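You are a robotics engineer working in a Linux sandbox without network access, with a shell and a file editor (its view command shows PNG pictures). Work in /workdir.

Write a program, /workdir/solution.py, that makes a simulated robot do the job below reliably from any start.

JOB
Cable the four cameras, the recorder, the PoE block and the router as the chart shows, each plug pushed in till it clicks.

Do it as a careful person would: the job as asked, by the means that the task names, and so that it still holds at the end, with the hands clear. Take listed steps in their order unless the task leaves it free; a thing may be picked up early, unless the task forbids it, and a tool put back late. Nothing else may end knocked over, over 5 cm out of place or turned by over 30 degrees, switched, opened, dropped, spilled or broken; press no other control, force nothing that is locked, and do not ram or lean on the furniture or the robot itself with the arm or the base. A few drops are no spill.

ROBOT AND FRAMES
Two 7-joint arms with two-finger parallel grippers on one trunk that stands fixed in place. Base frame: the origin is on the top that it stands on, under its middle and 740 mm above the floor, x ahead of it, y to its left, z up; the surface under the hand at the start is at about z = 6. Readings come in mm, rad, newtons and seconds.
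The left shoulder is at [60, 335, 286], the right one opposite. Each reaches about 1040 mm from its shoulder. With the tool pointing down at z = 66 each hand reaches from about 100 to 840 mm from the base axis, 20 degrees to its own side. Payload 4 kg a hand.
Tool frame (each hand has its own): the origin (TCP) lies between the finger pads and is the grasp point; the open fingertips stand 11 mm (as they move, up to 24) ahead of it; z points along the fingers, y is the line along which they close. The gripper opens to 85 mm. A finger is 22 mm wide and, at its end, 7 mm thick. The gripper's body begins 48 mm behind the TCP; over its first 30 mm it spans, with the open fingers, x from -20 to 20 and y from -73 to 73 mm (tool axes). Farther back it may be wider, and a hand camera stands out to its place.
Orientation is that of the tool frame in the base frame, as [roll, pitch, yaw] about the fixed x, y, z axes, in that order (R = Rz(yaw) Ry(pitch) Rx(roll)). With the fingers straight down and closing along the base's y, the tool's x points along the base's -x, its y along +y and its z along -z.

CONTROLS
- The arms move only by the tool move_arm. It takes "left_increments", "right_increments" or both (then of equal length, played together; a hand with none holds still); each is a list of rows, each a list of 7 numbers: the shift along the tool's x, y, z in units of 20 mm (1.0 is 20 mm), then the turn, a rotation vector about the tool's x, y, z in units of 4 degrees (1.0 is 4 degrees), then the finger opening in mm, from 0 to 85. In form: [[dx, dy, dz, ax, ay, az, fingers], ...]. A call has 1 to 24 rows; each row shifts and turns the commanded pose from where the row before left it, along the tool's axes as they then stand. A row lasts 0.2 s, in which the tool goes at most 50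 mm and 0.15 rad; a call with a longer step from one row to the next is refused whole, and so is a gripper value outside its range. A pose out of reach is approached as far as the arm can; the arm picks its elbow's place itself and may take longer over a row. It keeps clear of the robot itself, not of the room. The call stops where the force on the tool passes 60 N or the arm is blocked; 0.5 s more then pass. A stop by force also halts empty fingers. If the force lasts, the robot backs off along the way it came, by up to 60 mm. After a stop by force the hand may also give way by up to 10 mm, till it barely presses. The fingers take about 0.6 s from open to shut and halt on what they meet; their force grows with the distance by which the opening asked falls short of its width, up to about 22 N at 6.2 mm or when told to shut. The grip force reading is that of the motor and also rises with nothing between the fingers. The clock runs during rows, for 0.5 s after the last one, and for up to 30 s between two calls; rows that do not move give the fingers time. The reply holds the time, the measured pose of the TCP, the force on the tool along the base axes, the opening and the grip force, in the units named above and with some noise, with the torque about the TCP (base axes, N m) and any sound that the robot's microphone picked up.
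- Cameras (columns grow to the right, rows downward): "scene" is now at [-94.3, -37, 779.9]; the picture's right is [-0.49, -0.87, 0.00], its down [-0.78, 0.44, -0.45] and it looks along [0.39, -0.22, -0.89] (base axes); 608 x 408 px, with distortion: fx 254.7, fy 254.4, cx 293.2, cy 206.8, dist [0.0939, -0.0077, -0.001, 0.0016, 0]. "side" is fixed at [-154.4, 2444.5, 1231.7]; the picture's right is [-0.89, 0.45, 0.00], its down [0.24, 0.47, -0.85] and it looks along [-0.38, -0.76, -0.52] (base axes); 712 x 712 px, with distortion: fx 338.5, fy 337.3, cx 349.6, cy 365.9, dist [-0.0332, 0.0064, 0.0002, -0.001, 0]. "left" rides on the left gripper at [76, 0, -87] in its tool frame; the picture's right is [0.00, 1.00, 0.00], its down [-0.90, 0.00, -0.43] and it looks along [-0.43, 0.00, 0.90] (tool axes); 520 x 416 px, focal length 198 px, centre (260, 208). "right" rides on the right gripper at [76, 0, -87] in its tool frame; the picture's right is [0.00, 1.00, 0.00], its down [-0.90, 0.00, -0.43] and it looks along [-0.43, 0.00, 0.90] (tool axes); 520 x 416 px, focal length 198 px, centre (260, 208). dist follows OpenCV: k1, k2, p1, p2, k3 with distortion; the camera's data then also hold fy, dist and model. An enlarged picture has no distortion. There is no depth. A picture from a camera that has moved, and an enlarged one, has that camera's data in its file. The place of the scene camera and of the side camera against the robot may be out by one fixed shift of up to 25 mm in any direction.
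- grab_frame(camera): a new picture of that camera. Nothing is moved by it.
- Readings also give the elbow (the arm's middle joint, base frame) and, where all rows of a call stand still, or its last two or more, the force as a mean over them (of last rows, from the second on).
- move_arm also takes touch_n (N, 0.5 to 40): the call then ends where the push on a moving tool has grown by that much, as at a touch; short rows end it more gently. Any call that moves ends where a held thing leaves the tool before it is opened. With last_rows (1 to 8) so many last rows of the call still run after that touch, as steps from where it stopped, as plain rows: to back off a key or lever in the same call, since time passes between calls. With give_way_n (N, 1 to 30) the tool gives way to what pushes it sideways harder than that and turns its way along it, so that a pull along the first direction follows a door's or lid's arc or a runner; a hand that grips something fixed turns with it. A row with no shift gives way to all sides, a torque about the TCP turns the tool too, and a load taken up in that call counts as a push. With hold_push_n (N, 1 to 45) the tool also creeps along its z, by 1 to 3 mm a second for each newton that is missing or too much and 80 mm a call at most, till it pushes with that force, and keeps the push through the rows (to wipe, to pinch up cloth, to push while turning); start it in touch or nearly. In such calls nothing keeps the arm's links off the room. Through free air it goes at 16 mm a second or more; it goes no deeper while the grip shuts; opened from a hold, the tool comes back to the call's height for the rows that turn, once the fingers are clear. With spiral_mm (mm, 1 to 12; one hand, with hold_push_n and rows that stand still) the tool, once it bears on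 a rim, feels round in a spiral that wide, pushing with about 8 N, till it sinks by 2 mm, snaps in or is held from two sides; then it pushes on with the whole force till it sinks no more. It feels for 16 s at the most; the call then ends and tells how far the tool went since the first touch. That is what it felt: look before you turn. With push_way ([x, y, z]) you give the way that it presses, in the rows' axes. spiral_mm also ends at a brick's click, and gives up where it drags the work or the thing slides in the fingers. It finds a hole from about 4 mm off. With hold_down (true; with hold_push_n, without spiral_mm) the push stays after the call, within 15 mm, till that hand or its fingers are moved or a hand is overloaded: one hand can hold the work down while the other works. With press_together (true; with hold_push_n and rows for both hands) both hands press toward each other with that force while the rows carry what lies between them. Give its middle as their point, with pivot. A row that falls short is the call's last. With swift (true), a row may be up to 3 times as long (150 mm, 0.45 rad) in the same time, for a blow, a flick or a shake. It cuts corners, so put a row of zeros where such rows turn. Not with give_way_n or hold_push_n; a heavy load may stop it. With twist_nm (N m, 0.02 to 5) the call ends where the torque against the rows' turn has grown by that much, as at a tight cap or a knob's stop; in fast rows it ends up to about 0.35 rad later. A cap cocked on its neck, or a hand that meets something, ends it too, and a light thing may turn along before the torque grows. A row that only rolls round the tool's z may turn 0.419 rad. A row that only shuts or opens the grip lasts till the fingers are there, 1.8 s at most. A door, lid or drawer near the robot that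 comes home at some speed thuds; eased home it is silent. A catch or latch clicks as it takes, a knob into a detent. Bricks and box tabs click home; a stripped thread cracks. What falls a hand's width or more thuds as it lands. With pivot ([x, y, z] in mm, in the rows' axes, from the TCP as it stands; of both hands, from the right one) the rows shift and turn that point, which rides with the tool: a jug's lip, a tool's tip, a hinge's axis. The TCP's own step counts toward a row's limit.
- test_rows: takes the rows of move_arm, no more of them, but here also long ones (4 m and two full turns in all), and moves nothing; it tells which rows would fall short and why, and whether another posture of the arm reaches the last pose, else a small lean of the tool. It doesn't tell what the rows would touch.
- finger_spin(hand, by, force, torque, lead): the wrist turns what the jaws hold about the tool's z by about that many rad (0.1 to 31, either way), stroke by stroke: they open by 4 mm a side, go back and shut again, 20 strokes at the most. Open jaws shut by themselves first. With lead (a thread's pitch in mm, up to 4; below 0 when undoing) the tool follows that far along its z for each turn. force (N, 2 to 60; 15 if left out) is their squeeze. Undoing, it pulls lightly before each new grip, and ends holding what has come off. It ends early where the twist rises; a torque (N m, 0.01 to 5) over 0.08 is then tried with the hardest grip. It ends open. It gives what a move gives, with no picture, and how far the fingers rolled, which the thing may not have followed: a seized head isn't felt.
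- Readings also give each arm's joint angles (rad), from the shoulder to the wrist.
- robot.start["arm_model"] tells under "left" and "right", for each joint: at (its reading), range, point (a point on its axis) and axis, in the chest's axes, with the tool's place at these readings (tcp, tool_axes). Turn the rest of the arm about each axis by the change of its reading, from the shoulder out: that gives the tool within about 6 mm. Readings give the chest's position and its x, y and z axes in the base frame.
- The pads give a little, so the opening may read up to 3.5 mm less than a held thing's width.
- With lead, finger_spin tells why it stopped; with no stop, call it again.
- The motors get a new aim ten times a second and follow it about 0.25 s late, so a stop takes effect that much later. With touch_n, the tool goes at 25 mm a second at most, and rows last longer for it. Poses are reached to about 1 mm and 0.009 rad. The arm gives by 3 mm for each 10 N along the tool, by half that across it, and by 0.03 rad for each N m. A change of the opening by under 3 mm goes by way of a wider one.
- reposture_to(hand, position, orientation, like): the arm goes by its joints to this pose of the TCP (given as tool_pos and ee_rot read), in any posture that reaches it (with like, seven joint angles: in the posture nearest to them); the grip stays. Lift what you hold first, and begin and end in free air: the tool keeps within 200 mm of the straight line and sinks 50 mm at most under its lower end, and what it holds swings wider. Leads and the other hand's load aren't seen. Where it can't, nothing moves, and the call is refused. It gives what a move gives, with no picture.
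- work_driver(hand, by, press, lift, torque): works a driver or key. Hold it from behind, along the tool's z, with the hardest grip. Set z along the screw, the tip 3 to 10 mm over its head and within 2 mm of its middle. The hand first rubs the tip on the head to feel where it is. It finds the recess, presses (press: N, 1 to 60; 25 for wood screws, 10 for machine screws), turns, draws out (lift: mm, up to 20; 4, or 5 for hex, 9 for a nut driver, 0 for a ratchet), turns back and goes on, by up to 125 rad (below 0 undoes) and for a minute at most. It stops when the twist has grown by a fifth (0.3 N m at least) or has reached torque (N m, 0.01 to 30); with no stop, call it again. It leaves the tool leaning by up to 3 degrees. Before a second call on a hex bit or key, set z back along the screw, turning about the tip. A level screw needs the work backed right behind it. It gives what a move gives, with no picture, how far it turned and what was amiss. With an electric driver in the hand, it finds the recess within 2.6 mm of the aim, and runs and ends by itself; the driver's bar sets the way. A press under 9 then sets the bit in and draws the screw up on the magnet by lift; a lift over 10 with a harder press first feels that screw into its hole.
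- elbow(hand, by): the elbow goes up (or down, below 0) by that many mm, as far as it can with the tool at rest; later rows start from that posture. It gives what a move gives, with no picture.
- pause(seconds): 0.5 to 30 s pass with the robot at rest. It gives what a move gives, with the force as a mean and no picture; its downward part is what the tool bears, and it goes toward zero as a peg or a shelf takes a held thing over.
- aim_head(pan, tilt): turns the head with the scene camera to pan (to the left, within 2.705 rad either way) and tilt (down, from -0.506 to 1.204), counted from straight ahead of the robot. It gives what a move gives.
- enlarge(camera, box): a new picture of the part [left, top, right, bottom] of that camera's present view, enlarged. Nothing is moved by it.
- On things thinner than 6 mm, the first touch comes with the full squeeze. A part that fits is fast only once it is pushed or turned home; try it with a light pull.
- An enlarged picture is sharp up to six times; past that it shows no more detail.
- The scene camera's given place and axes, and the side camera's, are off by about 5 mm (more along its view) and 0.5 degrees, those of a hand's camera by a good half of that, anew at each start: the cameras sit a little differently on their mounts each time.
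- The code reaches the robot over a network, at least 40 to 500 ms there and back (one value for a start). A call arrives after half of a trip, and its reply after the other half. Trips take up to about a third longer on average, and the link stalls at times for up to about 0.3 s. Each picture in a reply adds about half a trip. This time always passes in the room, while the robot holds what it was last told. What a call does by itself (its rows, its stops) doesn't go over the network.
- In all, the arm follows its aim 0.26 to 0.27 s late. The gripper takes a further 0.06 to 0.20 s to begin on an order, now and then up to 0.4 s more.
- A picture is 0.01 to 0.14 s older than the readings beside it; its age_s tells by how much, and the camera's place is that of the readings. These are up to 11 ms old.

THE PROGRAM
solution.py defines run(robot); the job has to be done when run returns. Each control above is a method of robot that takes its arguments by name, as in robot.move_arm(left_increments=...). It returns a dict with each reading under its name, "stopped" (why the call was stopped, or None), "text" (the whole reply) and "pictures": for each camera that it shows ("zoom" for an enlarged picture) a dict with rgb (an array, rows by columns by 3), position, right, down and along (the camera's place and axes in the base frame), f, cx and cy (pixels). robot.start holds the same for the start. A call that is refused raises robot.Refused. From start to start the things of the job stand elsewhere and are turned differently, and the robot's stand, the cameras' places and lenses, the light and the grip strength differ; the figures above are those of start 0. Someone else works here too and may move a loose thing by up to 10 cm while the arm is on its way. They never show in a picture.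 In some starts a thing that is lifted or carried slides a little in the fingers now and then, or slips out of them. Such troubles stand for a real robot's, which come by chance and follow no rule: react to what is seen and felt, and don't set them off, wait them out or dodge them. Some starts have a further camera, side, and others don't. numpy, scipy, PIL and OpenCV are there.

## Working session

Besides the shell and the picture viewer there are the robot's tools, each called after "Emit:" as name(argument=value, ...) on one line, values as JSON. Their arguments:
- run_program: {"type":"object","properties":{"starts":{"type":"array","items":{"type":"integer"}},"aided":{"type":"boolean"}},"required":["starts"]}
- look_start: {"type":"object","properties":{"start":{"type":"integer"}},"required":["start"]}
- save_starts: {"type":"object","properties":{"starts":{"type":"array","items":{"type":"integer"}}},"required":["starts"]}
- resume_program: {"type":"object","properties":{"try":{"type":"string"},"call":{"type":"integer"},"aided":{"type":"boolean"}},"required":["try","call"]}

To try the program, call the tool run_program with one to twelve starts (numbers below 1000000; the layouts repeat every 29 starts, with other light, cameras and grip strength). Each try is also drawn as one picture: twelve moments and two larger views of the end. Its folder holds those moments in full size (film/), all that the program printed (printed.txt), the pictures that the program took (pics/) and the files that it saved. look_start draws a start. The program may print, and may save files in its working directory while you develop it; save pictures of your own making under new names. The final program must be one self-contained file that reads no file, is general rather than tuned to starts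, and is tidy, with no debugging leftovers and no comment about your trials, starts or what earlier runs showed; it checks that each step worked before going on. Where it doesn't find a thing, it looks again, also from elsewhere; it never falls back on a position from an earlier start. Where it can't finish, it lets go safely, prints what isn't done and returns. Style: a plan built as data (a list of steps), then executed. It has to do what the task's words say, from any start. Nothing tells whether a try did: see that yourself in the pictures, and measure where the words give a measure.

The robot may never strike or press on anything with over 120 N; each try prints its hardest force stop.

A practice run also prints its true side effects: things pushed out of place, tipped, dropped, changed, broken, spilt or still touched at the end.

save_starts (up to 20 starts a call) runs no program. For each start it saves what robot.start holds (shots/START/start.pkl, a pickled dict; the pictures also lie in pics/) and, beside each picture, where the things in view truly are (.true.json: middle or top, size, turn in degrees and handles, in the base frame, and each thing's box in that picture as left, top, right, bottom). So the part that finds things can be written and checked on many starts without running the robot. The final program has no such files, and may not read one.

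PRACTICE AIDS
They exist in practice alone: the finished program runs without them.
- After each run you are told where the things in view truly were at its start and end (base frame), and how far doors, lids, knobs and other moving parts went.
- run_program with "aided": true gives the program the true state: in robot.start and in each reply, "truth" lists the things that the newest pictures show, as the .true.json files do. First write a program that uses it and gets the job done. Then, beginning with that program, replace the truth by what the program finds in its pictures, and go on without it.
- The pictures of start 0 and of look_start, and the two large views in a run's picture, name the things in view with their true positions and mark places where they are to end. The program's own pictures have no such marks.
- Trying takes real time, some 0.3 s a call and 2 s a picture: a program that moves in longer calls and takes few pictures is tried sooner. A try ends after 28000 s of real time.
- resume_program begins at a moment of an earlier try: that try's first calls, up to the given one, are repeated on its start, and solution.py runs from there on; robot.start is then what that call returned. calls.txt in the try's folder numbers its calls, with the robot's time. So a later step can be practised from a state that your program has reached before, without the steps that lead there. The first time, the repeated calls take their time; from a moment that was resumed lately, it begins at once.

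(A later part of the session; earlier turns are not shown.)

```bash
cd /workdir; cat src/c_things.py src/c_plugs.py src/c_sockets.py src/e_scene.py
```

```text
# ---------------------------------------------------------------- the things on the bench
# The row of devices has its origin on the bench, under the recorder's port PoE 1.

RECORDER_TOP = 41.2
RECORDER_MARKS = np.array([[3.5, y, RECORDER_TOP] for y in (0, -32, -64, -96, -160)])

ROW = (Pattern()
       .panel((0, 152), (-184, 24), RECORDER_TOP, -BRIGHT, 12)
       .panel((0, 92), (-317, -209), 34.0, BRIGHT, 10)
       .panel((0, 80), (-453, -341), 34.0, BLUE - BRIGHT, 10))

MARKS = Pattern()
for mark in RECORDER_MARKS:
    MARKS.panel((mark[0] - 2.1, mark[0] + 2.1), (mark[1] - 1.6, mark[1] + 1.6), RECORDER_TOP, BRIGHT, 1.0)

PORTS = {'camera A': (0, 204, 14.2), 'recorder PoE 1': (0, 0, 16.2), 'recorder PoE 2': (0, -32, 16.2),
         'recorder PoE 3': (0, -64, 16.2), 'recorder LAN': (0, -160, 16.2), 'router 1': (0, -232, 16.2),
         'router 2': (0, -264, 16.2), 'PoE block uplink': (0, -366, 16.2), 'PoE block 1': (0, -404, 16.2),
         'camera D': (0, -530, 14.2)}
OPENING = Pattern().panel(0, (-6.3, 6.3), (-4.1, 7.0), -BRIGHT, 1.0)

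# What stands about the row and has to be kept clear of: a box's lowest and highest corner, and a radius around it.
FAR = 2000
OBSTACLES = np.array([
    (-FAR, -FAR, -FAR, FAR, -640, FAR, 0),    # side wall
    (340, -FAR, -FAR, FAR, FAR, FAR, 0),      # back wall
    (-FAR, -FAR, -FAR, FAR, FAR, 0, 0),       # bench
    (195, -520, 0, FAR, 0, 360, 0),           # chart
    (183, 26, 74, FAR, 157, 124, 8),          # bullet cameras: bodies and feet
    (200, 18, 0, FAR, 165, 74, 0),
    (65, 204, 0, 65, 204, 15, 43),            # dome camera A: foot, ball and port
    (65, 204, 0, 65, 204, 59, 34),
    (0, 192, 0, 30, 216, 27, 0),
    (65, -530, 0, 65, -530, 15, 43),          # dome camera D
    (65, -530, 0, 65, -530, 59, 34),
    (0, -542, 0, 30, -518, 27, 0),
    (0, -455, 0, 152, 24, 42, 0),             # recorder, router and PoE block
    (20, 385, 0, FAR, FAR, 330, 0),           # the neighbouring job's chart
], float)


def room_at(points):
    """How far points in the row's frame are from the nearest obstacle."""
    points = np.asarray(points)[..., None, :]
    outside = np.maximum(np.maximum(OBSTACLES[:, :3] - points, points - OBSTACLES[:, 3:6]), 0)
    return (np.linalg.norm(outside, axis=-1) - OBSTACLES[:, 6]).min(-1)


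def find_row(views):
    """The row's pose, roughly, from wide views."""
    places = np.array([(x, y, 0, 0, 0, 0) for x in range(250, 560, 6) for y in range(-250, 360, 6)], float)
    best = places[ROW.scores(views, Pose(), places, 8.0).argmax()]
    return ROW.fit(views, Pose(best[:3]), (10, 10, 0, 0, 0, 5), (5.0, 2.5))[0]


def find_marks(view, row, slack):
    """The white marks over the recorder's ports that the view shows, and their pixels."""
    steps = np.arange(-slack, slack + 0.1, 1.1)
    changes = np.array([(x, y, z, 0, 0, 0) for x in steps for y in steps for z in 0.7 * steps[::3]])
    best = changes[np.argsort(-MARKS.scores([view], row, changes, 1.2))[:3]]
    pose, score = max((MARKS.fit([view], MARKS.changed(row, change), (2, 2, 2, 0, 0, 1.5), (1.0, 0.8), 96) for change in best),
                      key=lambda entry: entry[1])
    marks, pixels = [], []
    for mark in RECORDER_MARKS:
        centre = pose(mark)
        for _ in range(2):
            plan = Plan(centre[:2] - 3.2, centre[:2] + 3.25, centre[2], 0.1)
            light = view.sample(view.rgb, plan.points).mean(-1)
            dark, bright = np.percentile(light, [25, 90])
            weight = np.clip((light - dark) / (bright - dark + 1), 0.3, 0.7) - 0.3 + 1e-9
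            centre = np.tensordot(weight, plan.points, 2) / weight.sum()
        if score > 0.6 and bright > 2 * dark and np.linalg.norm(centre - pose(mark)) < 1.2 and view.shows(plan.points).all():
            marks.append(mark)
            pixels.append(view.project(centre))
    note('marks', pose, score, len(marks))  #dev
    return np.reshape(marks, (-1, 3)), np.reshape(pixels, (-1, 2))


def calibrate(views, row):
    """How the camera really sits on its mount, and the row's pose, from views of the recorder's marks."""
    def unpack(v):
        return Pose(v[:3], Rotation.from_rotvec(np.radians(v[3:6])).as_matrix()), Pose.at(v[6:9], v[9])

    def misses(v):
        correction, pose = unpack(v)
        rows = [v[:3] / (3, 3, 5), v[3:6] / 0.3, v[8:9] / 0.2]
        for view, (marks, pixels) in zip(views, sightings):
            view.camera = view.tool * CAMERA * correction
            rows.append((view.project(pose(marks)) - pixels).ravel() / 0.2)
        return np.concatenate(rows)

    values = [0] * 6 + [*row.p, row.heading]
    for slack in (22, 3.3):
        sightings = [find_marks(view, unpack(values)[1], slack) for view in views]
        values = least_squares(misses, values, loss='soft_l1').x
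        miss = np.percentile(np.abs(misses(values)), 90) * 0.2
        note('calibration', values, miss)  #dev
    if miss > 1.2 or sum(len(marks) >= 3 for marks, _ in sightings) < len(views) - 1:
        raise Trouble("the recorder's marks weren't seen well")
    return unpack(values)


# ---------------------------------------------------------------- the leads
# A plug's origin is in its middle.

TIP, SEATED = 22.3, 12.5   # the plug's tip, and how far that goes into a port
BOOT = -3.5                # the middle of the block that the fingers hold

# Each lead's colour against the bench's, as logarithms of red, green and blue, and the cue for its edges.
Colour = namedtuple('Colour', 'tint cue')
COLOURS = {'white': Colour((0.37, 0.34, 0.29), 2 * BRIGHT),
           'black': Colour((-1.0, -1.03, -1.06), -BRIGHT),
           'red': Colour((0.06, -0.78, -0.85), np.array([0.8, -0.4, -0.4])),
           'orange': Colour((0.25, -0.28, -0.79), np.array([0.7, 0.0, -0.7])),
           'pink': Colour((0.33, -0.11, 0.01), np.array([1.6, -1.2, -0.4])),
           'purple': Colour((-0.35, -0.67, -0.14), np.array([0.2, -1.4, 1.2]))}
SHADES = (0, -0.25, -0.45)   # the bench itself, and shadows on it


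def with_latch(pattern, spacing):
    pattern.edge((22.4, -2.6, 5.3), (22.4, 2.6, 5.3), -X, Z, BRIGHT, spacing / 2)
    for side in (1, -1):
        pattern.edge((12.3, side * 2.93, 5.5), (22, side * 2.93, 5.2), -side * Y, Z, BRIGHT, spacing)
        pattern.edge((11.9, side * 1.9, 5.6), (11.9, side * 2.7, 5.6), X, Z, BRIGHT, spacing / 2)
        pattern.edge((3.5, side * 1.6, 7.6), (11.5, side * 1.6, 5.9), -side * Y, Z, BRIGHT, spacing)
    return pattern.edge((2.7, -1.3, 7.6), (2.7, 1.3, 7.6), X, Z, BRIGHT, spacing / 3)


def with_ribs(pattern, cue, spacing):
    for side in (1, -1):
        pattern.edge((-11, side * 5.1, 0), (-22, side * 3.5, 0), -side * Y, Z, cue, spacing)
        pattern.edge((-25, side * 2.35, 0), (-33, side * 2.35, 0), -side * Y, Z, cue, spacing)
    return pattern


def boot_pattern(colour, spacing, half_width=6.6, top=4.8):
    """A plug's coloured part, which looks much the same whichever way up it lies."""
    cue, pattern = COLOURS[colour].cue, Pattern()
    for side in (1, -1):
        pattern.edge((-7.5, side * half_width, top - 1.5), (3, side * half_width, top - 1.5), -side * Y, Z, cue, spacing * 0.7)
        pattern.edge((3.3, side * (half_width - 2), top), (3.3, side * (half_width - 0.6), top), -X, Z, cue, spacing / 4)
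    return with_ribs(pattern, cue, spacing)


def plug_pattern(colour, spacing):
    return with_latch(boot_pattern(colour, spacing), spacing)


def held_pattern(colour):
    """What shows of a plug between the fingers, where its boot lies in their shade."""
    pattern = with_ribs(with_latch(Pattern(), 1.0), COLOURS[colour].cue, 2.5)
    for side in (1, -1):
        pattern.edge((3.3, side * 2.5, 4.8), (3.3, side * 5.0, 4.8), -X, Z, -BRIGHT, 0.6)
    return pattern


def lead_masks(view, plan):
    """Where on the plan each colour shows."""
    logs, shown = plan.of(view)
    coarse = max(1, round(1.5 / plan.grain))
    levels = np.clip((logs[::coarse, ::coarse] - 2.3) * 75, 0, 255).astype(np.uint8)
    bench = cv2.resize(cv2.medianBlur(levels, 41), logs.shape[1::-1]) / 75 + 2.3
    tints = {name: colour.tint for name, colour in COLOURS.items()}
    tints['black'] = np.log(0.28 + 17 / np.exp(bench))   # it stands out less where the bench is dim
    offs = [logs - bench - tint for tint in (*SHADES, *tints.values())]
    misfits = [off.var(-1) / 0.06 ** 2 + off.mean(-1) ** 2 / 0.2 ** 2 for off in offs]
    nearest = np.argmin(misfits, 0)
    masks = {name: (nearest == index) & shown for index, name in enumerate(COLOURS, len(SHADES))}
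    dim = (nearest < len(SHADES)) & (offs[0].mean(-1) < 0.55 * tints['black'].mean(-1))   # its gleams are as light as shadows
    black = ndimage.binary_dilation(masks['black'], iterations=round(3 / plan.grain), mask=dim)
    masks['black'] = black | ndimage.binary_closing(black, iterations=round(2 / plan.grain)) & (nearest < len(SHADES))
    return masks


def find_plugs(view, plan, mask, colour):
    """(score, pose) for each plug of that colour that lies on the plan, the plainest first."""
    solid = ndimage.binary_fill_holes(ndimage.binary_closing(mask, iterations=2))
    width = ndimage.distance_transform_edt(solid) * plan.grain
    peaks = np.argwhere((width == ndimage.maximum_filter(width, round(11 / plan.grain))) & (width > 3.5) & (width < 10))
    pattern, tried, found = plug_pattern(colour, 2.0), [], []
    for peak in sorted(peaks, key=lambda cell: -width[tuple(cell)]):
        middle = plan.points[tuple(peak)]
        if len(tried) == 8 or any(np.linalg.norm(middle - other) < 7 for other in tried):
            continue
        tried.append(middle)
        guesses = [Pose.at(middle, heading).ahead(-BOOT) for heading in range(0, 360, 10)]
        guesses.sort(key=lambda pose: -pattern.scores([view], pose, np.zeros((1, 6)), 2.0)[0])
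        other = next(pose for pose in guesses if abs(wrapped(pose.heading - guesses[0].heading)) > 35)
        found.append(max((pattern.fit([view], guess, (11, 4, 0, 0, 0, 15), (1.8, 1.1), 128)[::-1]
                          for guess in (guesses[0], other)), key=lambda entry: entry[0]))
    plugs = []
    for score, pose in sorted(found, key=lambda entry: -entry[0]):
        flanks = min(plan.value(solid, pose(grid((-8, 1), y))).mean() for y in ((3, 6), (-5, -2)))
        cable = plan.value(solid, pose(grid((-40, -12), (-1, 2)))).mean()
        apart = all((np.abs(other.inverse()(pose(BOOT * X))[:2]) > (36, 8)).any() for _, other in plugs)
        if score > 0.3 and flanks > (0.3 if score > 0.5 else 0.55) and cable > 0.4 and apart:
            plugs.append((score, pose))
    return plugs


# ---------------------------------------------------------------- the bullet cameras' loose sockets
# A socket's origin is in its face, on the line along which a plug goes in.

SOCKETS = {'camera B': 131.5, 'camera C': 51}   # where along the row their cables leave the cameras' feet
FEET, CABLE = 235, 226                          # how far back those are, and how far a socket reaches from there
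SOCKET_AXIS = 8.6
LABEL = np.array([11.6, 0, 11.2])
SOCKET = (Pattern()
          .panel((LABEL[0] - 7.5, LABEL[0] + 7.5), (-7.5, 7.5), LABEL[2], YELLOW, 1.2)
          .edge((3, -8, 10.6), (3, 8, 10.6), X, Z, BRIGHT, 1.0))
NOTCH = (Pattern()   # the top of its opening, with the slot for the latch
         .panel(0, (-1.9, 1.9), (5.3, 7.2), -BRIGHT, 0.5, '+lr')
         .edge((0, 3.6, 4.1), (0, 5.5, 4.1), -Z, -X, -BRIGHT, 0.4)
         .edge((0, -3.6, 4.1), (0, -5.5, 4.1), -Z, -X, -BRIGHT, 0.4))


def yellow(tints):
    return (tints @ YELLOW > 0.55) & (tints[..., 0] - tints[..., 1] < 0.33)


def label_mask(view, plan):
    logs, shown = plan.of(view)
    return yellow(logs - np.median(logs[shown], 0)) & shown


def letter_on(view, socket):
    """B has a bar across its middle, where C is open."""
    def shade(x, y):
        return view.sample(view.logs(), socket(LABEL + np.stack(np.meshgrid(x, y, [0]), -1)[:, :, 0]))[..., :2].mean()
    paper, stem = shade([-4, 0, 4], [-5.5, 5.5]), shade([-2, 0, 2], [1.6, 2.2])
    note('letter', paper, stem, shade([0, 0.4, 0.8], [-1.4, -0.6, 0.2]))  #dev
    return 'B' if shade([0, 0.4, 0.8], [-1.4, -0.6, 0.2]) < (paper + stem) / 2 else 'C'


def find_sockets(view, row):
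    """The poses of the sockets that lie with their labels up, by their cameras' names."""
    plan = Plan(row.p[:2] + (-70, -20), row.p[:2] + (200, 182), SOCKET_AXIS + LABEL[2], 0.5)
    patches, count = ndimage.label(ndimage.binary_fill_holes(ndimage.binary_closing(label_mask(view, plan), iterations=2)))
    found = []
    for index in range(1, count + 1):
        points = plan.points[patches == index]
        if 90 < len(points) * plan.grain ** 2 < 400:
            guesses = [Pose.at(points.mean(0), heading).ahead(*-LABEL) for heading in range(0, 360, 10)]
            guess = max(guesses, key=lambda pose: SOCKET.scores([view], pose, np.zeros((1, 6)), 1.5)[0] + 0.15 * pose.R[0, 0])
            pose, score = SOCKET.fit([view], guess, (2, 2, 0, 35, 0, 8), (1.5, 0.8), 128)
            pose = Pose.at(pose(LABEL), pose.heading).ahead(*-LABEL)
            note('socket', row.inverse() * pose, score)  #dev
            if score > 0.35:
                found.append((score, letter_on(view, pose), pose))
    return {f'camera {letter}': pose for _, letter, pose in sorted(found, key=lambda entry: entry[0])}


# ---------------------------------------------------------------- what lies on the bench

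PLAIN = 0.4   # a lower score may not be a plug at all


class Scene:
    """The leads that one view from above shows within a rectangle."""

    def __init__(self, view, row, low, high, grain):
        self.view, self.row, self.plan, self.unions = view, row, Plan(low, high, 5.0, grain), {}
        spots = row.inverse()(self.plan.points)
        self.open = (room_at(spots + 20 * Z) > 2) & (spots[..., 1] > -622) & (spots[..., 1] < 345) & view.shows(self.plan.points)
        self.masks = {name: mask & self.open for name, mask in lead_masks(view, self.plan).items()}
        for colour in ('white', 'black'):   # the bullet cameras' white cables, and their sockets' dark faces
            self.masks[colour] &= (spots[..., 0] < -3) | (spots[..., 1] < -200)
        shaded = self.room(but='black', edges=False) < 8   # the deep shadow beside a lead looks like the black one
        cores = self.without_specks(self.masks['black'] & ~shaded)
        self.masks['black'] = ndimage.binary_dilation(cores, iterations=round(12 / grain), mask=self.masks['black'])

    def taken(self, colours):
        """Where one of those leads lies."""
        colours, size = frozenset(colours), max(2, round(2 / self.plan.grain))
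        if colours not in self.unions:
            self.unions[colours] = ndimage.binary_opening(np.any([self.masks[colour] for colour in colours], 0), np.ones((size, size)))
        return self.unions[colours]

    def without_specks(self, mask):
        patches, _ = ndimage.label(mask, np.ones((3, 3)))
        return mask & (np.bincount(patches.ravel())[patches] * self.plan.grain ** 2 > 150)

    def lead(self, colour):
        return self.without_specks(self.taken([colour]))

    def room(self, but, edges=True):
        """How far each spot is from the other leads, and from the edges of the open bench."""
        return ndimage.distance_transform_edt(~self.taken(set(COLOURS) - {but}) & (self.open | (not edges))) * self.plan.grain

    def covered(self, pose, x, y, but=None):
        """How many square mm of a rectangle about the pose lie on leads."""
        return self.plan.value(self.taken(set(COLOURS) - {but}), pose(grid(x, y))).sum()

    def is_crossed(self, plug, colour, start):
        """Whether another lead passes a plug from that x on; its clear nose may itself look like a lead, so that is left out."""
        return self.covered(plug, (start, 33), (-13, 14), but=colour) - self.covered(plug, (0, 25), (-8, 9), but=colour) > 15

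    def plugs(self, colour):
        """(score, pose) for each plug of that colour that isn't in a port, the plainest first."""
        found = find_plugs(self.view, self.plan, self.masks[colour], colour)
        return [(score, plug) for score, plug in found if not self.in_port(plug)]

    def in_port(self, plug):
        for port in PORTS.values():
            boot = plug.inverse()(self.view.cast(self.row(port - (TIP - SEATED - BOOT) * X), 5)) - BOOT * X
            if -12 < boot[0] < 16 and abs(boot[1]) < 8 and abs(wrapped(plug.heading - self.row.heading)) < 20:
                return True
        bench = np.median(self.view.sample(self.view.logs(), self.plan.points[::10, ::10]), (0, 1))
        label = plug.at_height(SOCKET_AXIS + LABEL[2])(grid((15, 27), (-6, 7)))
        return yellow(self.view.sample(self.view.logs(), label[None]) - bench).mean() > 0.25

    def is_empty(self, port, colour):
        """Whether the port is in view, and no plug of that colour stands out of it."""
        spots = self.view.cast(port.ahead(-21, 0, 3).p, 5) + grid((-7, 8), (-3, 4))
        return self.plan.value(self.open, spots).min() > 0.5 and self.plan.value(self.masks[colour], spots).mean() < 0.1

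    def offset(self, colour, plug):
        """How far to the plug's left the bulk of its lead lies."""
        points = self.plan.points[self.lead(colour)]
        return plug.inverse()(points)[:, 1].sum() / max(1, len(points))

    def cable_ends(self, colour):
        """Poses at the ends of what shows of a lead, facing outwards."""
        points, ends = self.plan.points[self.lead(colour)][::5], []
        outwards = [point - points[np.linalg.norm(points - point, axis=1) < 45].mean(0) for point in points]
        for point, out in sorted(zip(points, outwards), key=lambda entry: -np.linalg.norm(entry[1])):
            if np.linalg.norm(out) > 14 and all(np.linalg.norm(point - end.p) > 35 for end in ends):
                ends.append(Pose.at(point, np.degrees(np.arctan2(out[1], out[0]))))
        return ends

    def lying_on(self, colour):
        """For each other lead, how many square mm of it lie in the breaks of this one."""
        size = round(12 / self.plan.grain)
        own, bridged = self.lead(colour).astype(np.uint8), np.zeros_like(self.open)
        for heading in range(0, 180, 15):
            reach = np.round(size * turn(Z, heading)[:2, 0]).astype(int)
            line = cv2.line(np.zeros((2 * size + 1,) * 2, np.uint8), (size - reach).tolist(), (size + reach).tolist(), 1)
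            bridged |= cv2.morphologyEx(own, cv2.MORPH_CLOSE, line) > 0
        return {other: (bridged & self.lead(other)).sum() * self.plan.grain ** 2 for other in COLOURS if other != colour}

    def trace(self, colour, plug):
        """Poses along the cable behind a plug, 5 mm apart and facing the plug."""
        middle = ndimage.gaussian_filter(self.masks[colour].astype(np.float32), 2 / self.plan.grain)
        poses = [plug.level().ahead(-22)]
        while len(poses) < 24:
            ways = [poses[-1] * Pose.at((0, 0, 0), bend) for bend in (0, -4, 4, -8, 8, -13, 13, -19, 19)]
            scores = [self.plan.value(middle, way(np.outer([-4, -7, -10, -14, -18], X))).mean() for way in ways]
            if max(scores) < 0.2:
                break
            poses.append(ways[np.argmax(scores)].ahead(-5))
        return poses[1:]
```

```bash
cd /workdir; cat src/d_arm.py
```

```text
# ---------------------------------------------------------------- the arms

FRAME, FOCAL = np.array([520, 416]), 198.2
HAND_BALLS = np.array([[76, 0, -87, 25], [-30, 0, -120, 25], [45, 0, -165, 25], [0, 0, -125, 40],
                       [0, 38, -55, 22], [0, -38, -55, 22], [0, 20, -20, 15], [0, -20, -20, 15],
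                       [0, 10, 10, 11], [0, -10, 10, 11]], float)
LINK_MARGINS = np.interp(np.arange(17), (5, 10), (28, 0))   # the elbow's place is less sure than the wrist's
JOINT_MARGINS = np.array([0.225, 0.2, 0.225, 0.1, 0.225, 0.15, 0.225])   # nearer to its ends, a joint pushes the elbow aside
MAST_BALLS = np.array([[-z / 9, 0, z, 45] for z in range(0, 800, 60)], float)


def link_balls(*joints):
    """Balls (x, y, z, radius) along the links from joint to joint."""
    joints = np.broadcast_arrays(*joints)
    points = np.concatenate([np.linspace(a, b, 7, axis=-2)[..., 1:, :] for a, b in zip(joints, joints[1:])], -2)
    return np.concatenate([points, np.full_like(points[..., :1], 46)], -1)


def hand_balls(tool):
    return np.column_stack([tool(HAND_BALLS[:, :3]), HAND_BALLS[:, 3]])


def gap_between(balls, others):
    """The least gap from each set of balls to the others."""
    gaps = (cdist(balls[..., :3].reshape(-1, 3), others[:, :3]) - others[:, 3]).min(1)
    return (gaps.reshape(balls.shape[:-1]) - balls[..., 3]).min(-1)


def shoulder_freedom(q):
    """Where this is small, the elbow is hard to foresee."""
    return np.hypot(np.sin(q[..., 1]), np.cos(q[..., 2]))


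def stations_of(route):
    return [route[0], *(step for start, goal in zip(route, route[1:]) for step in start.towards(goal, 40, 7))]


STEERING, NO_WAY = 1.5, 1e4   # the costs of swinging the elbow aside, and of what cannot be done


def tolls(rooms, least):
    """The cost of postures with those kinds of room."""
    return (10 * np.exp(-np.maximum(rooms, -10) / 6) + NO_WAY * (rooms < least)).sum(0)


class Course:
    """For each posture that an arm can have at each station of its way, what the rest of the way costs."""

    def __init__(self, arm, stations, other, joints=None):
        postures, elbows = arm.chain.postures(stations)
        self.stations, self.postures = stations, postures.reshape(len(stations), -1, 7)
        rooms = arm.rooms(postures, elbows, stations, other).reshape(-1, *self.postures.shape[:2])
        least = 5 if joints is None else np.minimum(-10, rooms[:, :1, self.nearest(0, joints), None] - 3)
        own_costs = tolls(rooms, least) + np.tile(0.2 * SWIVELS ** 2 + 30 * (SWIVELS / SWIVELS[-1]) ** 16, 4)
        own_costs += 5 * ndimage.gaussian_filter1d((own_costs >= NO_WAY) * 1.0, 1.5)   # the elbow may stray a little
        apart = np.abs(np.subtract.outer(*[np.arange(rooms.shape[2])] * 2))
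        steering = STEERING * (apart > 0) + 0.05 * apart
        self.leeway, self.costs, self.aims = rooms[0], np.zeros_like(own_costs), np.zeros(own_costs.shape, int)
        next_postures, next_costs = self.postures[-1], 6 * own_costs[-1]   # the arm stays a while at the end
        for i in reversed(range(len(stations))):
            jumps, barred = cdist(self.postures[i], next_postures), own_costs[i] >= NO_WAY
            breaks = (np.abs(np.diff(self.postures[i], axis=0)).max(1) > 1) | barred[1:] | barred[:-1]
            parts = np.cumsum(np.append(0, breaks | (stations[i].p[2] < 80)))
            options = next_costs[jumps.argmin(1)] + NO_WAY * (jumps.min(1) > 1.2) + steering + NO_WAY * (parts[:, None] != parts)
            self.aims[i], self.costs[i] = options.argmin(1), own_costs[i] + options.min(1)
            next_postures, next_costs = self.postures[i], self.costs[i]

    def nearest(self, index, q):
        return np.linalg.norm(self.postures[index] - q, axis=1).argmin()

    def cost(self, q):
        return self.costs[0, self.nearest(0, q)]

    def beginnings(self):
        """The best posture to begin in, for each branch."""
        best = self.costs[0].reshape(4, -1).argmin(1) + np.arange(4) * len(SWIVELS)
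        return self.postures[0, best[self.costs[0, best] < NO_WAY]]

    def steering(self, q):
        """The postures by which the elbow is to be swung aside before the arm sets out."""
        now = self.nearest(0, q)
        aim = self.aims[0, now]
        return self.postures[0, np.linspace(now, aim, 1 + (abs(aim - now) + 4) // 5).round().astype(int)[1:]]

    def free_run(self, chain, q, last):
        """The station up to which the elbow can be left to itself."""
        doubt = -10
        for index in range(1, last + 1):
            q = chain.follow(q, self.stations[index])
            now = self.nearest(index, q)
            doubt += 4 if shoulder_freedom(q) > 0.45 else 20
            strays = np.abs(self.postures[index, now] - q).max() > 0.3
            if strays or self.costs[index, now] >= NO_WAY or self.leeway[index, now] < doubt:
                return max(1, index - 1)
            if self.aims[index, now] != now:
                return index
        return last


class Arm:
    def __init__(self, cell, name):
        self.cell, self.name = cell, name
        self.chain = Chain(cell.reply['arm_model'][name], np.array(cell.reply['chest position']))
        self.side = np.sign(self.chain.shoulder[1])
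        self.opening = float(np.clip(self.reading('opening'), 0, 85))
        self.correction, self.shift = Pose(), np.zeros(3)
        self.other, self.parked = None, False
        self.rest = (350, 480, 380) if self.side > 0 else (370, -330, 380)
        self.row = None        # the row's pose by this arm's readings
        self.load = None       # the pose of what it holds, in the tool's frame
        self.aim = self.pose   # the commanded pose; the hand lands a little off it, anew with each move

    def reading(self, what):
        return np.array(self.cell.reply[f'{self.name}_{what}'], float)

    @property
    def pose(self):
        return Pose(self.reading('tool_pos'), Rotation.from_euler('xyz', self.reading('ee_rot')).as_matrix())

    @property
    def joints(self):
        return self.reading('joint angles')

    def body(self, q=None):
        points, _, tool = self.chain.forward(self.joints if q is None else q)
        return np.vstack([link_balls(*points[1:6:2], tool(-165 * Z)), hand_balls(tool)])

    # ------------------------------------------------------------ planning

    def pedestal(self):
        return np.array([[*self.chain.shoulder[:2], z, 48] for z in range(40, 300, 60)])

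    def rooms(self, q, elbows, tools, other):
        """The room (mm) of postures: of links and hand to the surroundings and to the robot, and in the joints."""
        wrists, flanges = (np.array([[tool(-back * Z)] for tool in tools]) for back in (self.chain.lengths[2], 165))
        links = link_balls(self.chain.shoulder, elbows, wrists, flanges)[:, None, :, 1:]
        hands = np.array([[[hand_balls(tool)]] for tool in tools])
        fixed, row = np.vstack([MAST_BALLS, self.other.pedestal(), other]), self.cell.row
        gaps = [FAR if row is None else (room_at(row.inverse()(balls[..., :3])) - balls[..., 3] - margin).min(-1)
                for balls, margin in ((links, LINK_MARGINS), (hands, 0))]
        ends = ((np.minimum(q - self.chain.low, self.chain.high - q) - JOINT_MARGINS) * [200, 200, 200, 400, 200, 200, 200]).min(-1)
        return np.array(np.broadcast_arrays(
            gaps[0], 40 + 10 * gaps[1],
            np.minimum(gap_between(links, fixed), gap_between(hands, fixed)) - 10,
            np.minimum(gap_between(links[..., -7:, :], self.pedestal()), gap_between(hands, self.pedestal())) - 10,
            np.maximum(ends, ends / 4), np.minimum(8 + 50 * shoulder_freedom(q), 12 + 80 * np.abs(q[..., 5]))))

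    def rooms_in(self, postures):
        """The same for a run of postures, leaving out the joints."""
        points, _, tools = zip(*map(self.chain.forward, postures))
        return self.rooms(np.array(postures)[:, None, None], np.array(points)[:, 3:4], tools, self.other.body())[:4, :, 0, 0]

    def course(self, route):
        """The course from where the arm is."""
        return Course(self, stations_of([self.aim, *route]), self.other.body(), self.joints)

    def can(self, route):
        """Whether the arm has room for the route, once the other one is out of the way."""
        at_rest = self.other.chain.postures([hand_at(self.other.rest)])[0][0, 0, len(SWIVELS) // 2]
        return len(Course(self, stations_of(route), self.other.body(None if self.other.parked else at_rest)).beginnings()) > 0

    def swing(self, goal):
        """The postures on the way to the goal by the joints, and the tool's poses in them."""
        postures = np.linspace(self.joints, goal, 3 + int(np.abs(goal - self.joints).max() * 6))[1:]
        return postures, [self.chain.forward(q)[2] for q in postures]

    def swing_cost(self, goal):
        postures, tools = self.swing(goal)
        low = any(tool.p[2] < 110 for tool in tools)
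        return tolls(self.rooms_in(postures), 0).sum() + NO_WAY * low + 3 + 1.5 * np.abs(goal - self.joints).max()

    # ------------------------------------------------------------ moving

    def move(self, *route, mm=40, rest=0, opening=None, **options):
        """Goes along the route in straight lines, mm to a row, and rests for some rows; tells if it got there."""
        self.opening, self.parked = self.opening if opening is None else float(opening), False
        poses, rows, stopped = [self.aim], [], None
        for start, goal in zip((self.aim, *route), route):
            for step in start.towards(goal, mm, min(7.0, max(2.0, mm / 4))):
                change = poses[-1].inverse() * step
                shift = np.round(change.p / 20, 2)   # the robot takes rows to two decimals
                swing = np.round(np.degrees(Rotation.from_matrix(change.R).as_rotvec()) / 4, 2)
                rows.append([*shift.tolist(), *swing.tolist(), self.opening])
                poses.append(poses[-1] * Pose(shift * 20, Rotation.from_rotvec(np.radians(swing * 4)).as_matrix()))
        rows += [[0.0] * 6 + [self.opening]] * rest
        for first in range(0, len(rows), 24):
            stopped = self.cell.call('move_arm', **{f'{self.name}_increments': rows[first:first + 24]}, **options)['stopped']
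            if stopped:
                note('   stopped', self.name, re.sub(r'.*hand.: |the |tool |\(.*?\)', '', stopped)[:150], self.pose, self.reading('contact_force'))  #dev
                break
        self.aim = poses[-1]
        if stopped:
            row = re.search(r'row (\d+)', stopped)
            row = first + int(row[1]) if row else len(poses)
            touched = 'asked' in stopped and row < len(poses)
            self.aim = poses[row - 1].nearest_towards(poses[row], self.pose) if touched else self.pose
        if route:
            off = self.aim.inverse() * self.pose
            self.aim = self.aim.between(self.pose, 0.2 if np.linalg.norm(off.p) < 2.5 and angle_of(off.R) < 1.5 else 1)
        if stopped and 'left the tool' in stopped:
            self.load = None
            raise Trouble(f'the {self.name} hand lost what it held')
        if not stopped and np.linalg.norm(self.pose.p - poses[-1].p) >= 12: note('   SHORT', self.name, poses[-1], self.pose, self.joints)  #dev
        return not stopped and np.linalg.norm(self.pose.p - poses[-1].p) < 12

    def nudge(self, *route, force, mm=20, opening=None):
        """Goes slowly along the route till it meets that force; tells whether it got to the end."""
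        return self.move(*route, mm=mm, opening=opening, touch_n=force)

    def grip(self, opening, rows=4):
        self.move(opening=opening, rest=rows)
        return float(self.reading('opening'))

    def drift(self, stations, **options):
        """Goes by the stations with the elbow left to itself, if that stays well away from everything."""
        postures = list(itertools.accumulate(stations, self.chain.follow, initial=self.joints))
        rooms = self.rooms_in(postures)
        note('   DRIFT', self.name, rooms.min(1))  #dev
        if (rooms.min(1) < np.minimum((30, -10, -10, -10), rooms[:, 0] - 3)).any():
            raise Trouble(f'the {self.name} arm has no room for its way')
        return self.move(*stations, **options)

    def steer(self, route, then=(), **options):
        """Goes along the route, swinging the elbow aside where it lacks room for that or for what comes then."""
        stations, beyond = stations_of([self.aim, *route])[1:], stations_of([route[-1], *then])[1:]
        while True:
            course = Course(self, [self.aim, *stations, *beyond], self.other.body(), self.joints)
            if course.cost(self.joints) >= NO_WAY:
                if not beyond:
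                    return self.drift(stations, **options)
                note('   NO WAY BEYOND', self.name)  #dev
                beyond = []
                continue
            for q in course.steering(self.joints):
                self.reposture(course.stations[0], q)
                note('   steered', self.name, q, self.joints - q)  #dev
            if not stations:
                return True
            count = course.free_run(self.chain, self.joints, len(stations))
            if not self.move(*stations[:count], **options):
                return False
            if course.leeway[count, course.nearest(count, self.joints)] < 15: note('   LEEWAY', course.leeway[count, course.nearest(count, self.joints)], self.joints)  #dev
            stations = stations[count:]

    def travel(self, *route, then=(), opening=None):
        """Goes through free air along the route, in a posture that also suits the poses that come then."""
        for _ in range(2):
            course = self.course([*route, *then])
            cost = course.cost(self.joints)
            note('   travel', self.name, route[-1], 'cost', cost)  #dev
            if cost > min(course.costs[0].min() + 15, 100):
                route = self.change_posture(route, then, min(cost, NO_WAY))
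            if not self.steer(route, then, mm=41, rest=1, opening=opening):
                raise Trouble(f'the {self.name} hand did not get where it was sent')
            if self.course(then).cost(self.joints) < NO_WAY:
                return
            route = route[-1:]

    def change_posture(self, route, then, cost):
        """Takes a posture that costs less, over the route's start or high up, if there is one; gives the route that is left."""
        first = next((i for i, pose in enumerate(route) if np.linalg.norm((pose.p - self.aim.p)[:2]) > 3), len(route) - 1)
        aloft, risen = (470, 200 * self.side, 420), self.aim.at_height(max(self.aim.p[2], 140))
        starts = [route[first].at_height(max(route[first].p[2], z)) for z in (140, 280)] + [Pose(aloft, route[first].R)]
        courses = [Course(self, stations_of([start, *route[first:], *then]), self.other.body()) for start in starts]
        choices = [(course.cost(q), q) for course in courses for q in course.beginnings()]
        for stop in (None, aloft, (480, 330 * self.side, 560), (520, 60 * self.side, 330)):
            if not any(rest + (40 if stop else 8) < cost for rest, _ in choices):
                break
            with suppress(Trouble):
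                self.steer(self.way_to(stop) if stop else [risen], mm=41)
            total, q = min(((rest + self.swing_cost(q), q) for rest, q in choices), key=lambda choice: choice[0])
            if total < min(cost, NO_WAY if stop else min(rest for rest, _ in choices) + 40):
                note('   reposture', self.name, q, stop, total)  #dev
                self.swing_to(q)
                return route[first:]
        return route

    def reposture(self, pose, q):
        self.cell.call('reposture_to', hand=self.name, position=pose.p.tolist(), like=q.tolist(),
                       orientation=Rotation.from_matrix(pose.R).as_euler('xyz').tolist())
        self.aim, self.parked = self.pose, False

    def swing_to(self, q, splits=3):
        """Goes to the posture by the joints, in parts where the robot refuses the whole."""
        tools, half = self.swing(q)[1], (self.joints + q) / 2
        path = np.array([tool.p for tool in tools])
        chord = np.linspace(self.pose.p, path[-1], len(path) + 1)[1:]
        if not splits:
            return self.reposture(tools[-1], q)
        if np.linalg.norm(path - chord, axis=1).max() < 170 and path[:, 2].min() > chord[:, 2].min() - 40:
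            with suppress(Trouble):
                return self.reposture(tools[-1], q)
        self.swing_to(half, splits - 1)
        self.swing_to(q, splits - 1)

    def way_to(self, point):
        """The easiest route up and to the point, with the fingers down."""
        risen, heading = self.aim.at_height(max(self.aim.p[2], 150)), wrapped(self.aim.heading + 180)
        routes = [[risen, hand_at(point, heading)] for heading in (0, -45, 45, -90, 90, heading)]
        return min(routes, key=lambda route: self.course(route).cost(self.joints))

    def park(self):
        """Goes up and out to its own side."""
        if not self.parked:
            self.travel(*self.way_to(self.rest))
            self.parked = True

    # ------------------------------------------------------------ looking

    def view(self, picture):
        return View(picture, float(self.reading('opening')), self.correction, self.shift)

    def look(self, target, width):
        """An enlarged picture that spans about width (mm) at the target."""
        seen = (self.pose * CAMERA * self.correction).inverse()(target)
        half = np.clip(width / np.linalg.norm(seen) * FOCAL / FRAME[0], 1 / 6, 1) * FRAME / 2
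        middle = np.clip(seen[:2] / max(seen[2], 1.0) * FOCAL + FRAME / 2, half, FRAME - half)
        box = np.round(np.concatenate([middle - half, middle + half])).astype(int).tolist()
        return self.view(self.cell.call('enlarge', camera=self.name, box=box)['pictures']['zoom'])

    def learn_camera(self):
        """Looks at the recorder from several sides to learn how the camera sits, and where the row is."""
        row = self.cell.row
        middle = row(RECORDER_MARKS[[0, -1]].mean(0))
        poses = [hand_at(middle + offset, heading, lean) for offset, heading, lean in (
            ((40, 80, 110), 0, 0), ((20, 0, 75), -45, 0), ((10, 0, 95), 0, 14), ((20, 0, 75), 45, 0), ((40, -80, 110), 0, 0))]
        self.travel(self.pose.at_height(max(self.pose.p[2], 220)), poses[0].at_height(220), then=poses, opening=85)
        views, offsets = [], []
        for pose in poses:
            self.travel(pose)
            views.append(self.look(middle, 215))
            keep(views[-1], f'{self.name}_cal')  #dev
            offsets.append((self.pose * CAMERA).p - views[-1].given.p)
        self.shift = np.mean(offsets, 0)
        self.correction, self.row = calibrate([View(view.picture, 85, shift=self.shift) for view in views], row)
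        self.cell.row = self.row
```

```bash
cd /workdir; cat src/f_holds.py
```

```text
# ---------------------------------------------------------------- holding things

# The hand's pose in the thing's frame, the thing's width, how much higher the fingers may grip it, and the entries.
Grip = namedtuple('Grip', 'hold width slack entries')
# How awkward a way in is, the opening on the way down, and the poses through which the hand then slides to its hold.
Entry = namedtuple('Entry', 'cost opening slide', defaults=[()])

HOLDER_LEAN, JOIN_LEAN = -32, 27   # the hands that join a socket and a plug lean away from each other
LOW = 0.8                          # the height of the fingertips over the bench


def tips_at(point, lean, width):
    """The hand's pose when its fingers, shut on that width, end over the point and reach down to it."""
    return hand_at(point, 0, lean).moved(z=11 * abs(np.sin(np.radians(lean)))).ahead(z=-fingertips(width))


def plug_hold(lean):
    """The hand's pose in a plug's frame: as low as the bench allows, and just clear of a port's face."""
    front = np.clip(5.5 + 29 * np.tan(np.radians(lean)), -1, 2.5 + max(lean, 0) / 27)
    return tips_at((front - 11 * np.cos(np.radians(lean)), 0, LOW - 5), lean, 13)


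def socket_hold(lean):
    """The hand's pose in a socket's frame; all leans share the spot on which the pads press."""
    return hand_at((14, 0, 17 - SOCKET_AXIS), 0, lean).ahead(z=6.5 - fingertips(21))


def lean_of(load):
    return np.degrees(np.arctan2(load.R[2, 0], -load.R[0, 0]))


def lying(plug):
    """A plug's pose as it is gripped: flat on the bench, unless it plainly lies on something or its cable does."""
    dip = np.clip(plug.angles[1], -5, 25) * (abs(plug.angles[1]) > 5)
    return Pose.at(plug.p, plug.heading, dip).at_height(max(plug.p[2] if plug.p[2] > 7 else 5, 4 + dip / 3))


def boot_grip(scene, plug, colour, lean):
    """A grip on the plug's boot, from above or, where that is crowded, by sliding up along its cable."""
    def crowding(place, opening, weight):
        tip, finger = opening / 2 + 8, opening / 2 + 15
        return sum(share * scene.covered(place, (-12.5, 12.5), y, but=colour) for inner, outer, share in
                   ((opening / 2 - 2, tip, weight), (tip, finger, 1 / 60)) for y in ((inner, outer), (1 - outer, 1 - inner)))

    plug, hold = lying(plug), plug_hold(lean)
    tips = hold([0, 0, fingertips(13)])
    buried = scene.covered(plug, (-17, 2), (-5, 6), but=colour) / 7
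    weight = 1 / 50 if plug.p[2] > 7 else 1 / 10   # a raised plug is gripped above what it lies on
    above = min(Entry((28 - opening) / 8 + 2 * buried + crowding(plug.ahead(tips[0]), opening, weight), opening)
                for opening in (28, 23, 19))
    places = scene.trace(colour, plug)[:14]
    slide = [plug.inverse() * place * tips_at((0, 0, LOW - 5), lean, 13) for place in places]
    crossed = np.cumsum([scene.covered(place, (-2, 3), (-7, 8), but=colour) for place in places]) / 40
    entries = [Entry(2 + index / 7 + 20 * min(1, buried + crossed[index]) + crowding(places[index], 11, 1 / 10), 11, slide[index::-2])
               for index in range(1, len(places), 2)]
    entries = [above, *sorted((entry for entry in entries if entry.cost < 15), key=lambda entry: entry.cost)[:2]]
    return Grip(hold, 13, max(2, 1.3 - tips[2]), sorted(entries, key=lambda entry: entry.cost))


def cable_grip(scene, plug, colour, lean):
    """A grip on the cable behind the plug, where it lies most free; None if the cable doesn't show."""
    def crowding(entry):
        index, place = entry
        return index + scene.covered(place, (-14, 15), (-16, 17), but=colour)

    places = scene.trace(colour, plug)[2:]
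    if not places:
        return None
    _, place = min(enumerate(places), key=crowding)
    return Grip(lying(plug).inverse() * place.at_height(0) * tips_at((0, 0, LOW), lean, 5), 5, 2.5, [Entry(0, 16)])


def reach_in(arm, thing, grip, entry):
    """Brings the fingers to both sides of a thing; tells whether they got there."""
    start, *slide = [thing * pose for pose in (*entry.slide, grip.hold)]
    if not (arm.nudge(start.moved(z=32), start.moved(z=16), force=5, opening=entry.opening) and arm.nudge(start, force=3, mm=2.5)):
        note('touched', arm.pose.p - start.p)  #dev
        arm.move(arm.pose.moved(z=1.2))
    higher = max(0, arm.aim.p[2] - start.p[2])
    if higher > grip.slack or not slide:
        return higher <= grip.slack
    arm.grip(grip.width + 7, 3)
    arm.nudge(*(pose.moved(z=higher) for pose in slide), force=5, mm=5)
    note('slid in', arm.pose.p - slide[-1].p, arm.reading('contact_force'))  #dev
    keep(arm.look(thing.p, 110), 'slid')  #dev
    return np.linalg.norm(arm.pose.p - slide[-1].moved(z=higher).p) < 4.5


def take(arm, thing, grip, shut=0):
    """Gets the fingers to a thing and shuts them on it."""
    for entry in grip.entries:
        note('entry', entry.cost, entry.opening, len(entry.slide))  #dev
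        if reach_in(arm, thing, grip, entry):
            break
        arm.nudge(arm.aim.at_height((thing * grip.hold).p[2] + 32), force=8)
    else:
        raise Trouble("something lay in the fingers' way")
    began, force = arm.cell.reply['time'], arm.reading('contact_force')
    width = arm.grip(shut, 5)
    note('take', arm.name, width, arm.pose.p - (thing * grip.hold).p, arm.reading('contact_force'), arm.cell.reply['time'] - began)  #dev
    pinched = arm.cell.reply['time'] - began > 4.5 or np.linalg.norm(arm.reading('contact_force') - force) > 5
    if pinched or not -2.5 < width - grip.width < grip.width / 5 + 1:
        raise Trouble('the fingers did not shut on the thing as they should')
    arm.load = arm.pose.inverse() * thing


def pick_up(arm, scene, plug, colour, grip):
    """Takes a plug just off the bench, first drawing it out from under any lead that lies across its nose."""
    take(arm, lying(plug), grip)
    drawn = lying(plug).ahead((-28 if grip.width > 10 else -48) * scene.is_crossed(plug, colour, 0 if grip.width > 10 else -25))
    carry(arm, [drawn.moved(z=2), drawn.moved(z=25)])


def see_held(arm, colour):
    """Measures how the plug sits in the fingers, and makes sure that it can go into a port like that."""
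    pattern, lean = held_pattern(colour), lean_of(arm.load)
    expected = arm.pose * Pose(arm.load.p * (1, 0, 1), hand_at((0, 0, 0), 0, lean).R.T)
    view = arm.look(expected([8, 0, 0]), 85)
    keep(view, 'held_' + colour, load=(arm.load.p, arm.load.R))  #dev
    pose, score = pattern.fit([view], expected, (7, 1.5, 2, 0, 12, 3), (1.2, 0.6))
    pose, share = pattern.refine([view], pose, expected, (3, 1, 1.5, 1, 8, 2))
    ray = expected(8 * X) - view.camera.p
    pose = pose.moved(*0.75 * ray * (ray @ (expected(8 * X) - pose(8 * X))) / (ray @ ray))   # one view hardly tells distance
    front = (pose.inverse() * arm.pose)([[-11, 0, fingertips(13)], [-11, 0, fingertips(13) - 30]])[:, 0].max()
    note('held', colour, expected.inverse() * pose, score, share, 'front', front)  #dev
    if share < 0.25 or front > TIP - SEATED - 0.5 or not 11 < arm.reading('opening') < 15.5:
        raise Trouble(f'the {colour} plug does not sit well in the fingers')
    arm.load = arm.pose.inverse() * pose
    return view


def carry(arm, way, then=None):
    """Takes what the hand holds along the way, pulling only lightly; a long way names the poses that come then."""
    route, later = ([pose * arm.load.inverse() for pose in poses] for poses in (way, then or ()))
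    if not (arm.nudge(*route, force=9) if then is None else arm.steer(route, later, mm=21, touch_n=9)):
        raise Trouble('a cable was caught on its way')


def rise(arm):
    """Lifts an empty hand clear, backing out of any cable that it has caught."""
    start = arm.aim
    for x, y in ((0, 0), (30, 0), (-30, 30), (-30, -30)):
        if arm.nudge(start.moved(x, y), start.moved(x, y).at_height(max(start.p[2], 150)), force=8):
            return
        arm.nudge(start, force=8, opening=40)


def put_down(arm, height):
    """Lowers what the hand holds until it rests; gives the height at which it does."""
    def lowered(z):
        return arm.aim.moved(z=min(0, z - (arm.pose * arm.load).p[2]))

    if arm.nudge(lowered(height + 14), force=5):
        arm.nudge(lowered(height - 1), force=2.5, mm=2.5)
    return (arm.pose * arm.load).p[2]


def let_go(arm):
    arm.grip(min(85, max(arm.opening, arm.reading('opening') + 9)))
    arm.load = None
    arm.nudge(arm.aim.moved(z=45), force=8)


# ---------------------------------------------------------------- pushing a plug in

class Port:
    """An opening for a plug; that of a held socket goes with the hand that holds it."""

    def __init__(self, pose, holder=None):
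        self.holder, self.place = holder, holder.pose.inverse() * pose if holder else pose

    @property
    def pose(self):
        return self.holder.pose * self.place if self.holder else self.place


def tip_in(arm, port):
    return (port.pose.inverse() * arm.pose * arm.load)(TIP * X)


def tip_to(arm, port, depth, y=0.0, z=0.0):
    return port.pose.ahead(depth - TIP, y, z) * arm.load.inverse()


def poke(arm, port, y, z, clicks):
    """Pushes the plug lightly against that spot of the port; tells whether it is in and has locked."""
    tip = tip_in(arm, port)
    clear = np.clip(tip[0], -4.5, 0) - 2.5
    way = [tip_to(arm, port, clear, *tip[1:]), tip_to(arm, port, clear, y, z)]
    if port.holder:   # a stop by force would make the holder give way, so the arms' own give limits this push
        arm.move(*way, tip_to(arm, port, 4, y, z), mm=2.5, rest=3)
        note('probe', np.array([y, z]), tip_in(arm, port), arm.reading('contact_force'), port.holder.reading('contact_force'))  #dev
        way = []
    if way or port.pose.R[:, 0] @ arm.reading('contact_force') > -4.5:
        arm.nudge(*way, tip_to(arm, port, SEATED + 4, y, z), force=7, mm=1.5)
        note('poke', np.array([y, z]), tip_in(arm, port), arm.reading('contact_force'), arm.cell.clicks - clicks)  #dev
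    if not 11 < arm.reading('opening') < 15.5:
        raise Trouble('the plug slipped from the fingers')
    if tip_in(arm, port)[0] > 4 and arm.cell.clicks == clicks:
        arm.nudge(tip_to(arm, port, SEATED + 6, y, z), force=13, mm=1.5)
        note('harder', tip_in(arm, port), arm.reading('contact_force'), arm.cell.clicks - clicks)  #dev
    (depth, *aside), clicked = tip_in(arm, port), arm.cell.clicks > clicks
    if clicked and depth > SEATED - 4:
        return True
    if not clicked and (depth > SEATED + 2.5 or np.abs(aside).max() > (3.5 if depth > 4 else 8)):
        raise Trouble('the plug went past its port')
    if (clicked or depth > 4) and not arm.nudge(tip_to(arm, port, depth - 14, y, z), force=8, mm=1.5):
        note('holds', tip_in(arm, port), arm.reading('contact_force'), arm.cell.clicks - clicks)  #dev
        arm.nudge(tip_to(arm, port, depth, y, z), force=12, mm=1.5)
        return clicked or depth > SEATED - 2.5
    return False


def push_in(arm, sight, rounds):
    """Tries the spots where the hole most likely is, till the plug clicks; sight() looks and gives the port."""
    steps, clicks = np.arange(-4, 4.1, 0.2), arm.cell.clicks
    y, z = np.meshgrid(steps, steps, indexing='ij')
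    likely, untried = (1 + (y / 1.0) ** 2 + (z / 1.6) ** 2) ** -2.5, np.ones_like(y)
    for _ in range(rounds):
        port = sight()
        for _ in range(7):
            best = ndimage.gaussian_filter(likely * untried, 2.5).argmax()
            if poke(arm, port, y.flat[best], z.flat[best], clicks):
                return
            _, hit_y, hit_z = tip_in(arm, port)
            untried *= 1 - 0.92 * np.exp(-((y - hit_y) / 0.65) ** 4 - ((z - hit_z) / 0.65) ** 4)
        untried **= 0.6
        arm.nudge(tip_to(arm, port, -10), force=8, mm=4)
    raise Trouble('the plug did not click')
```

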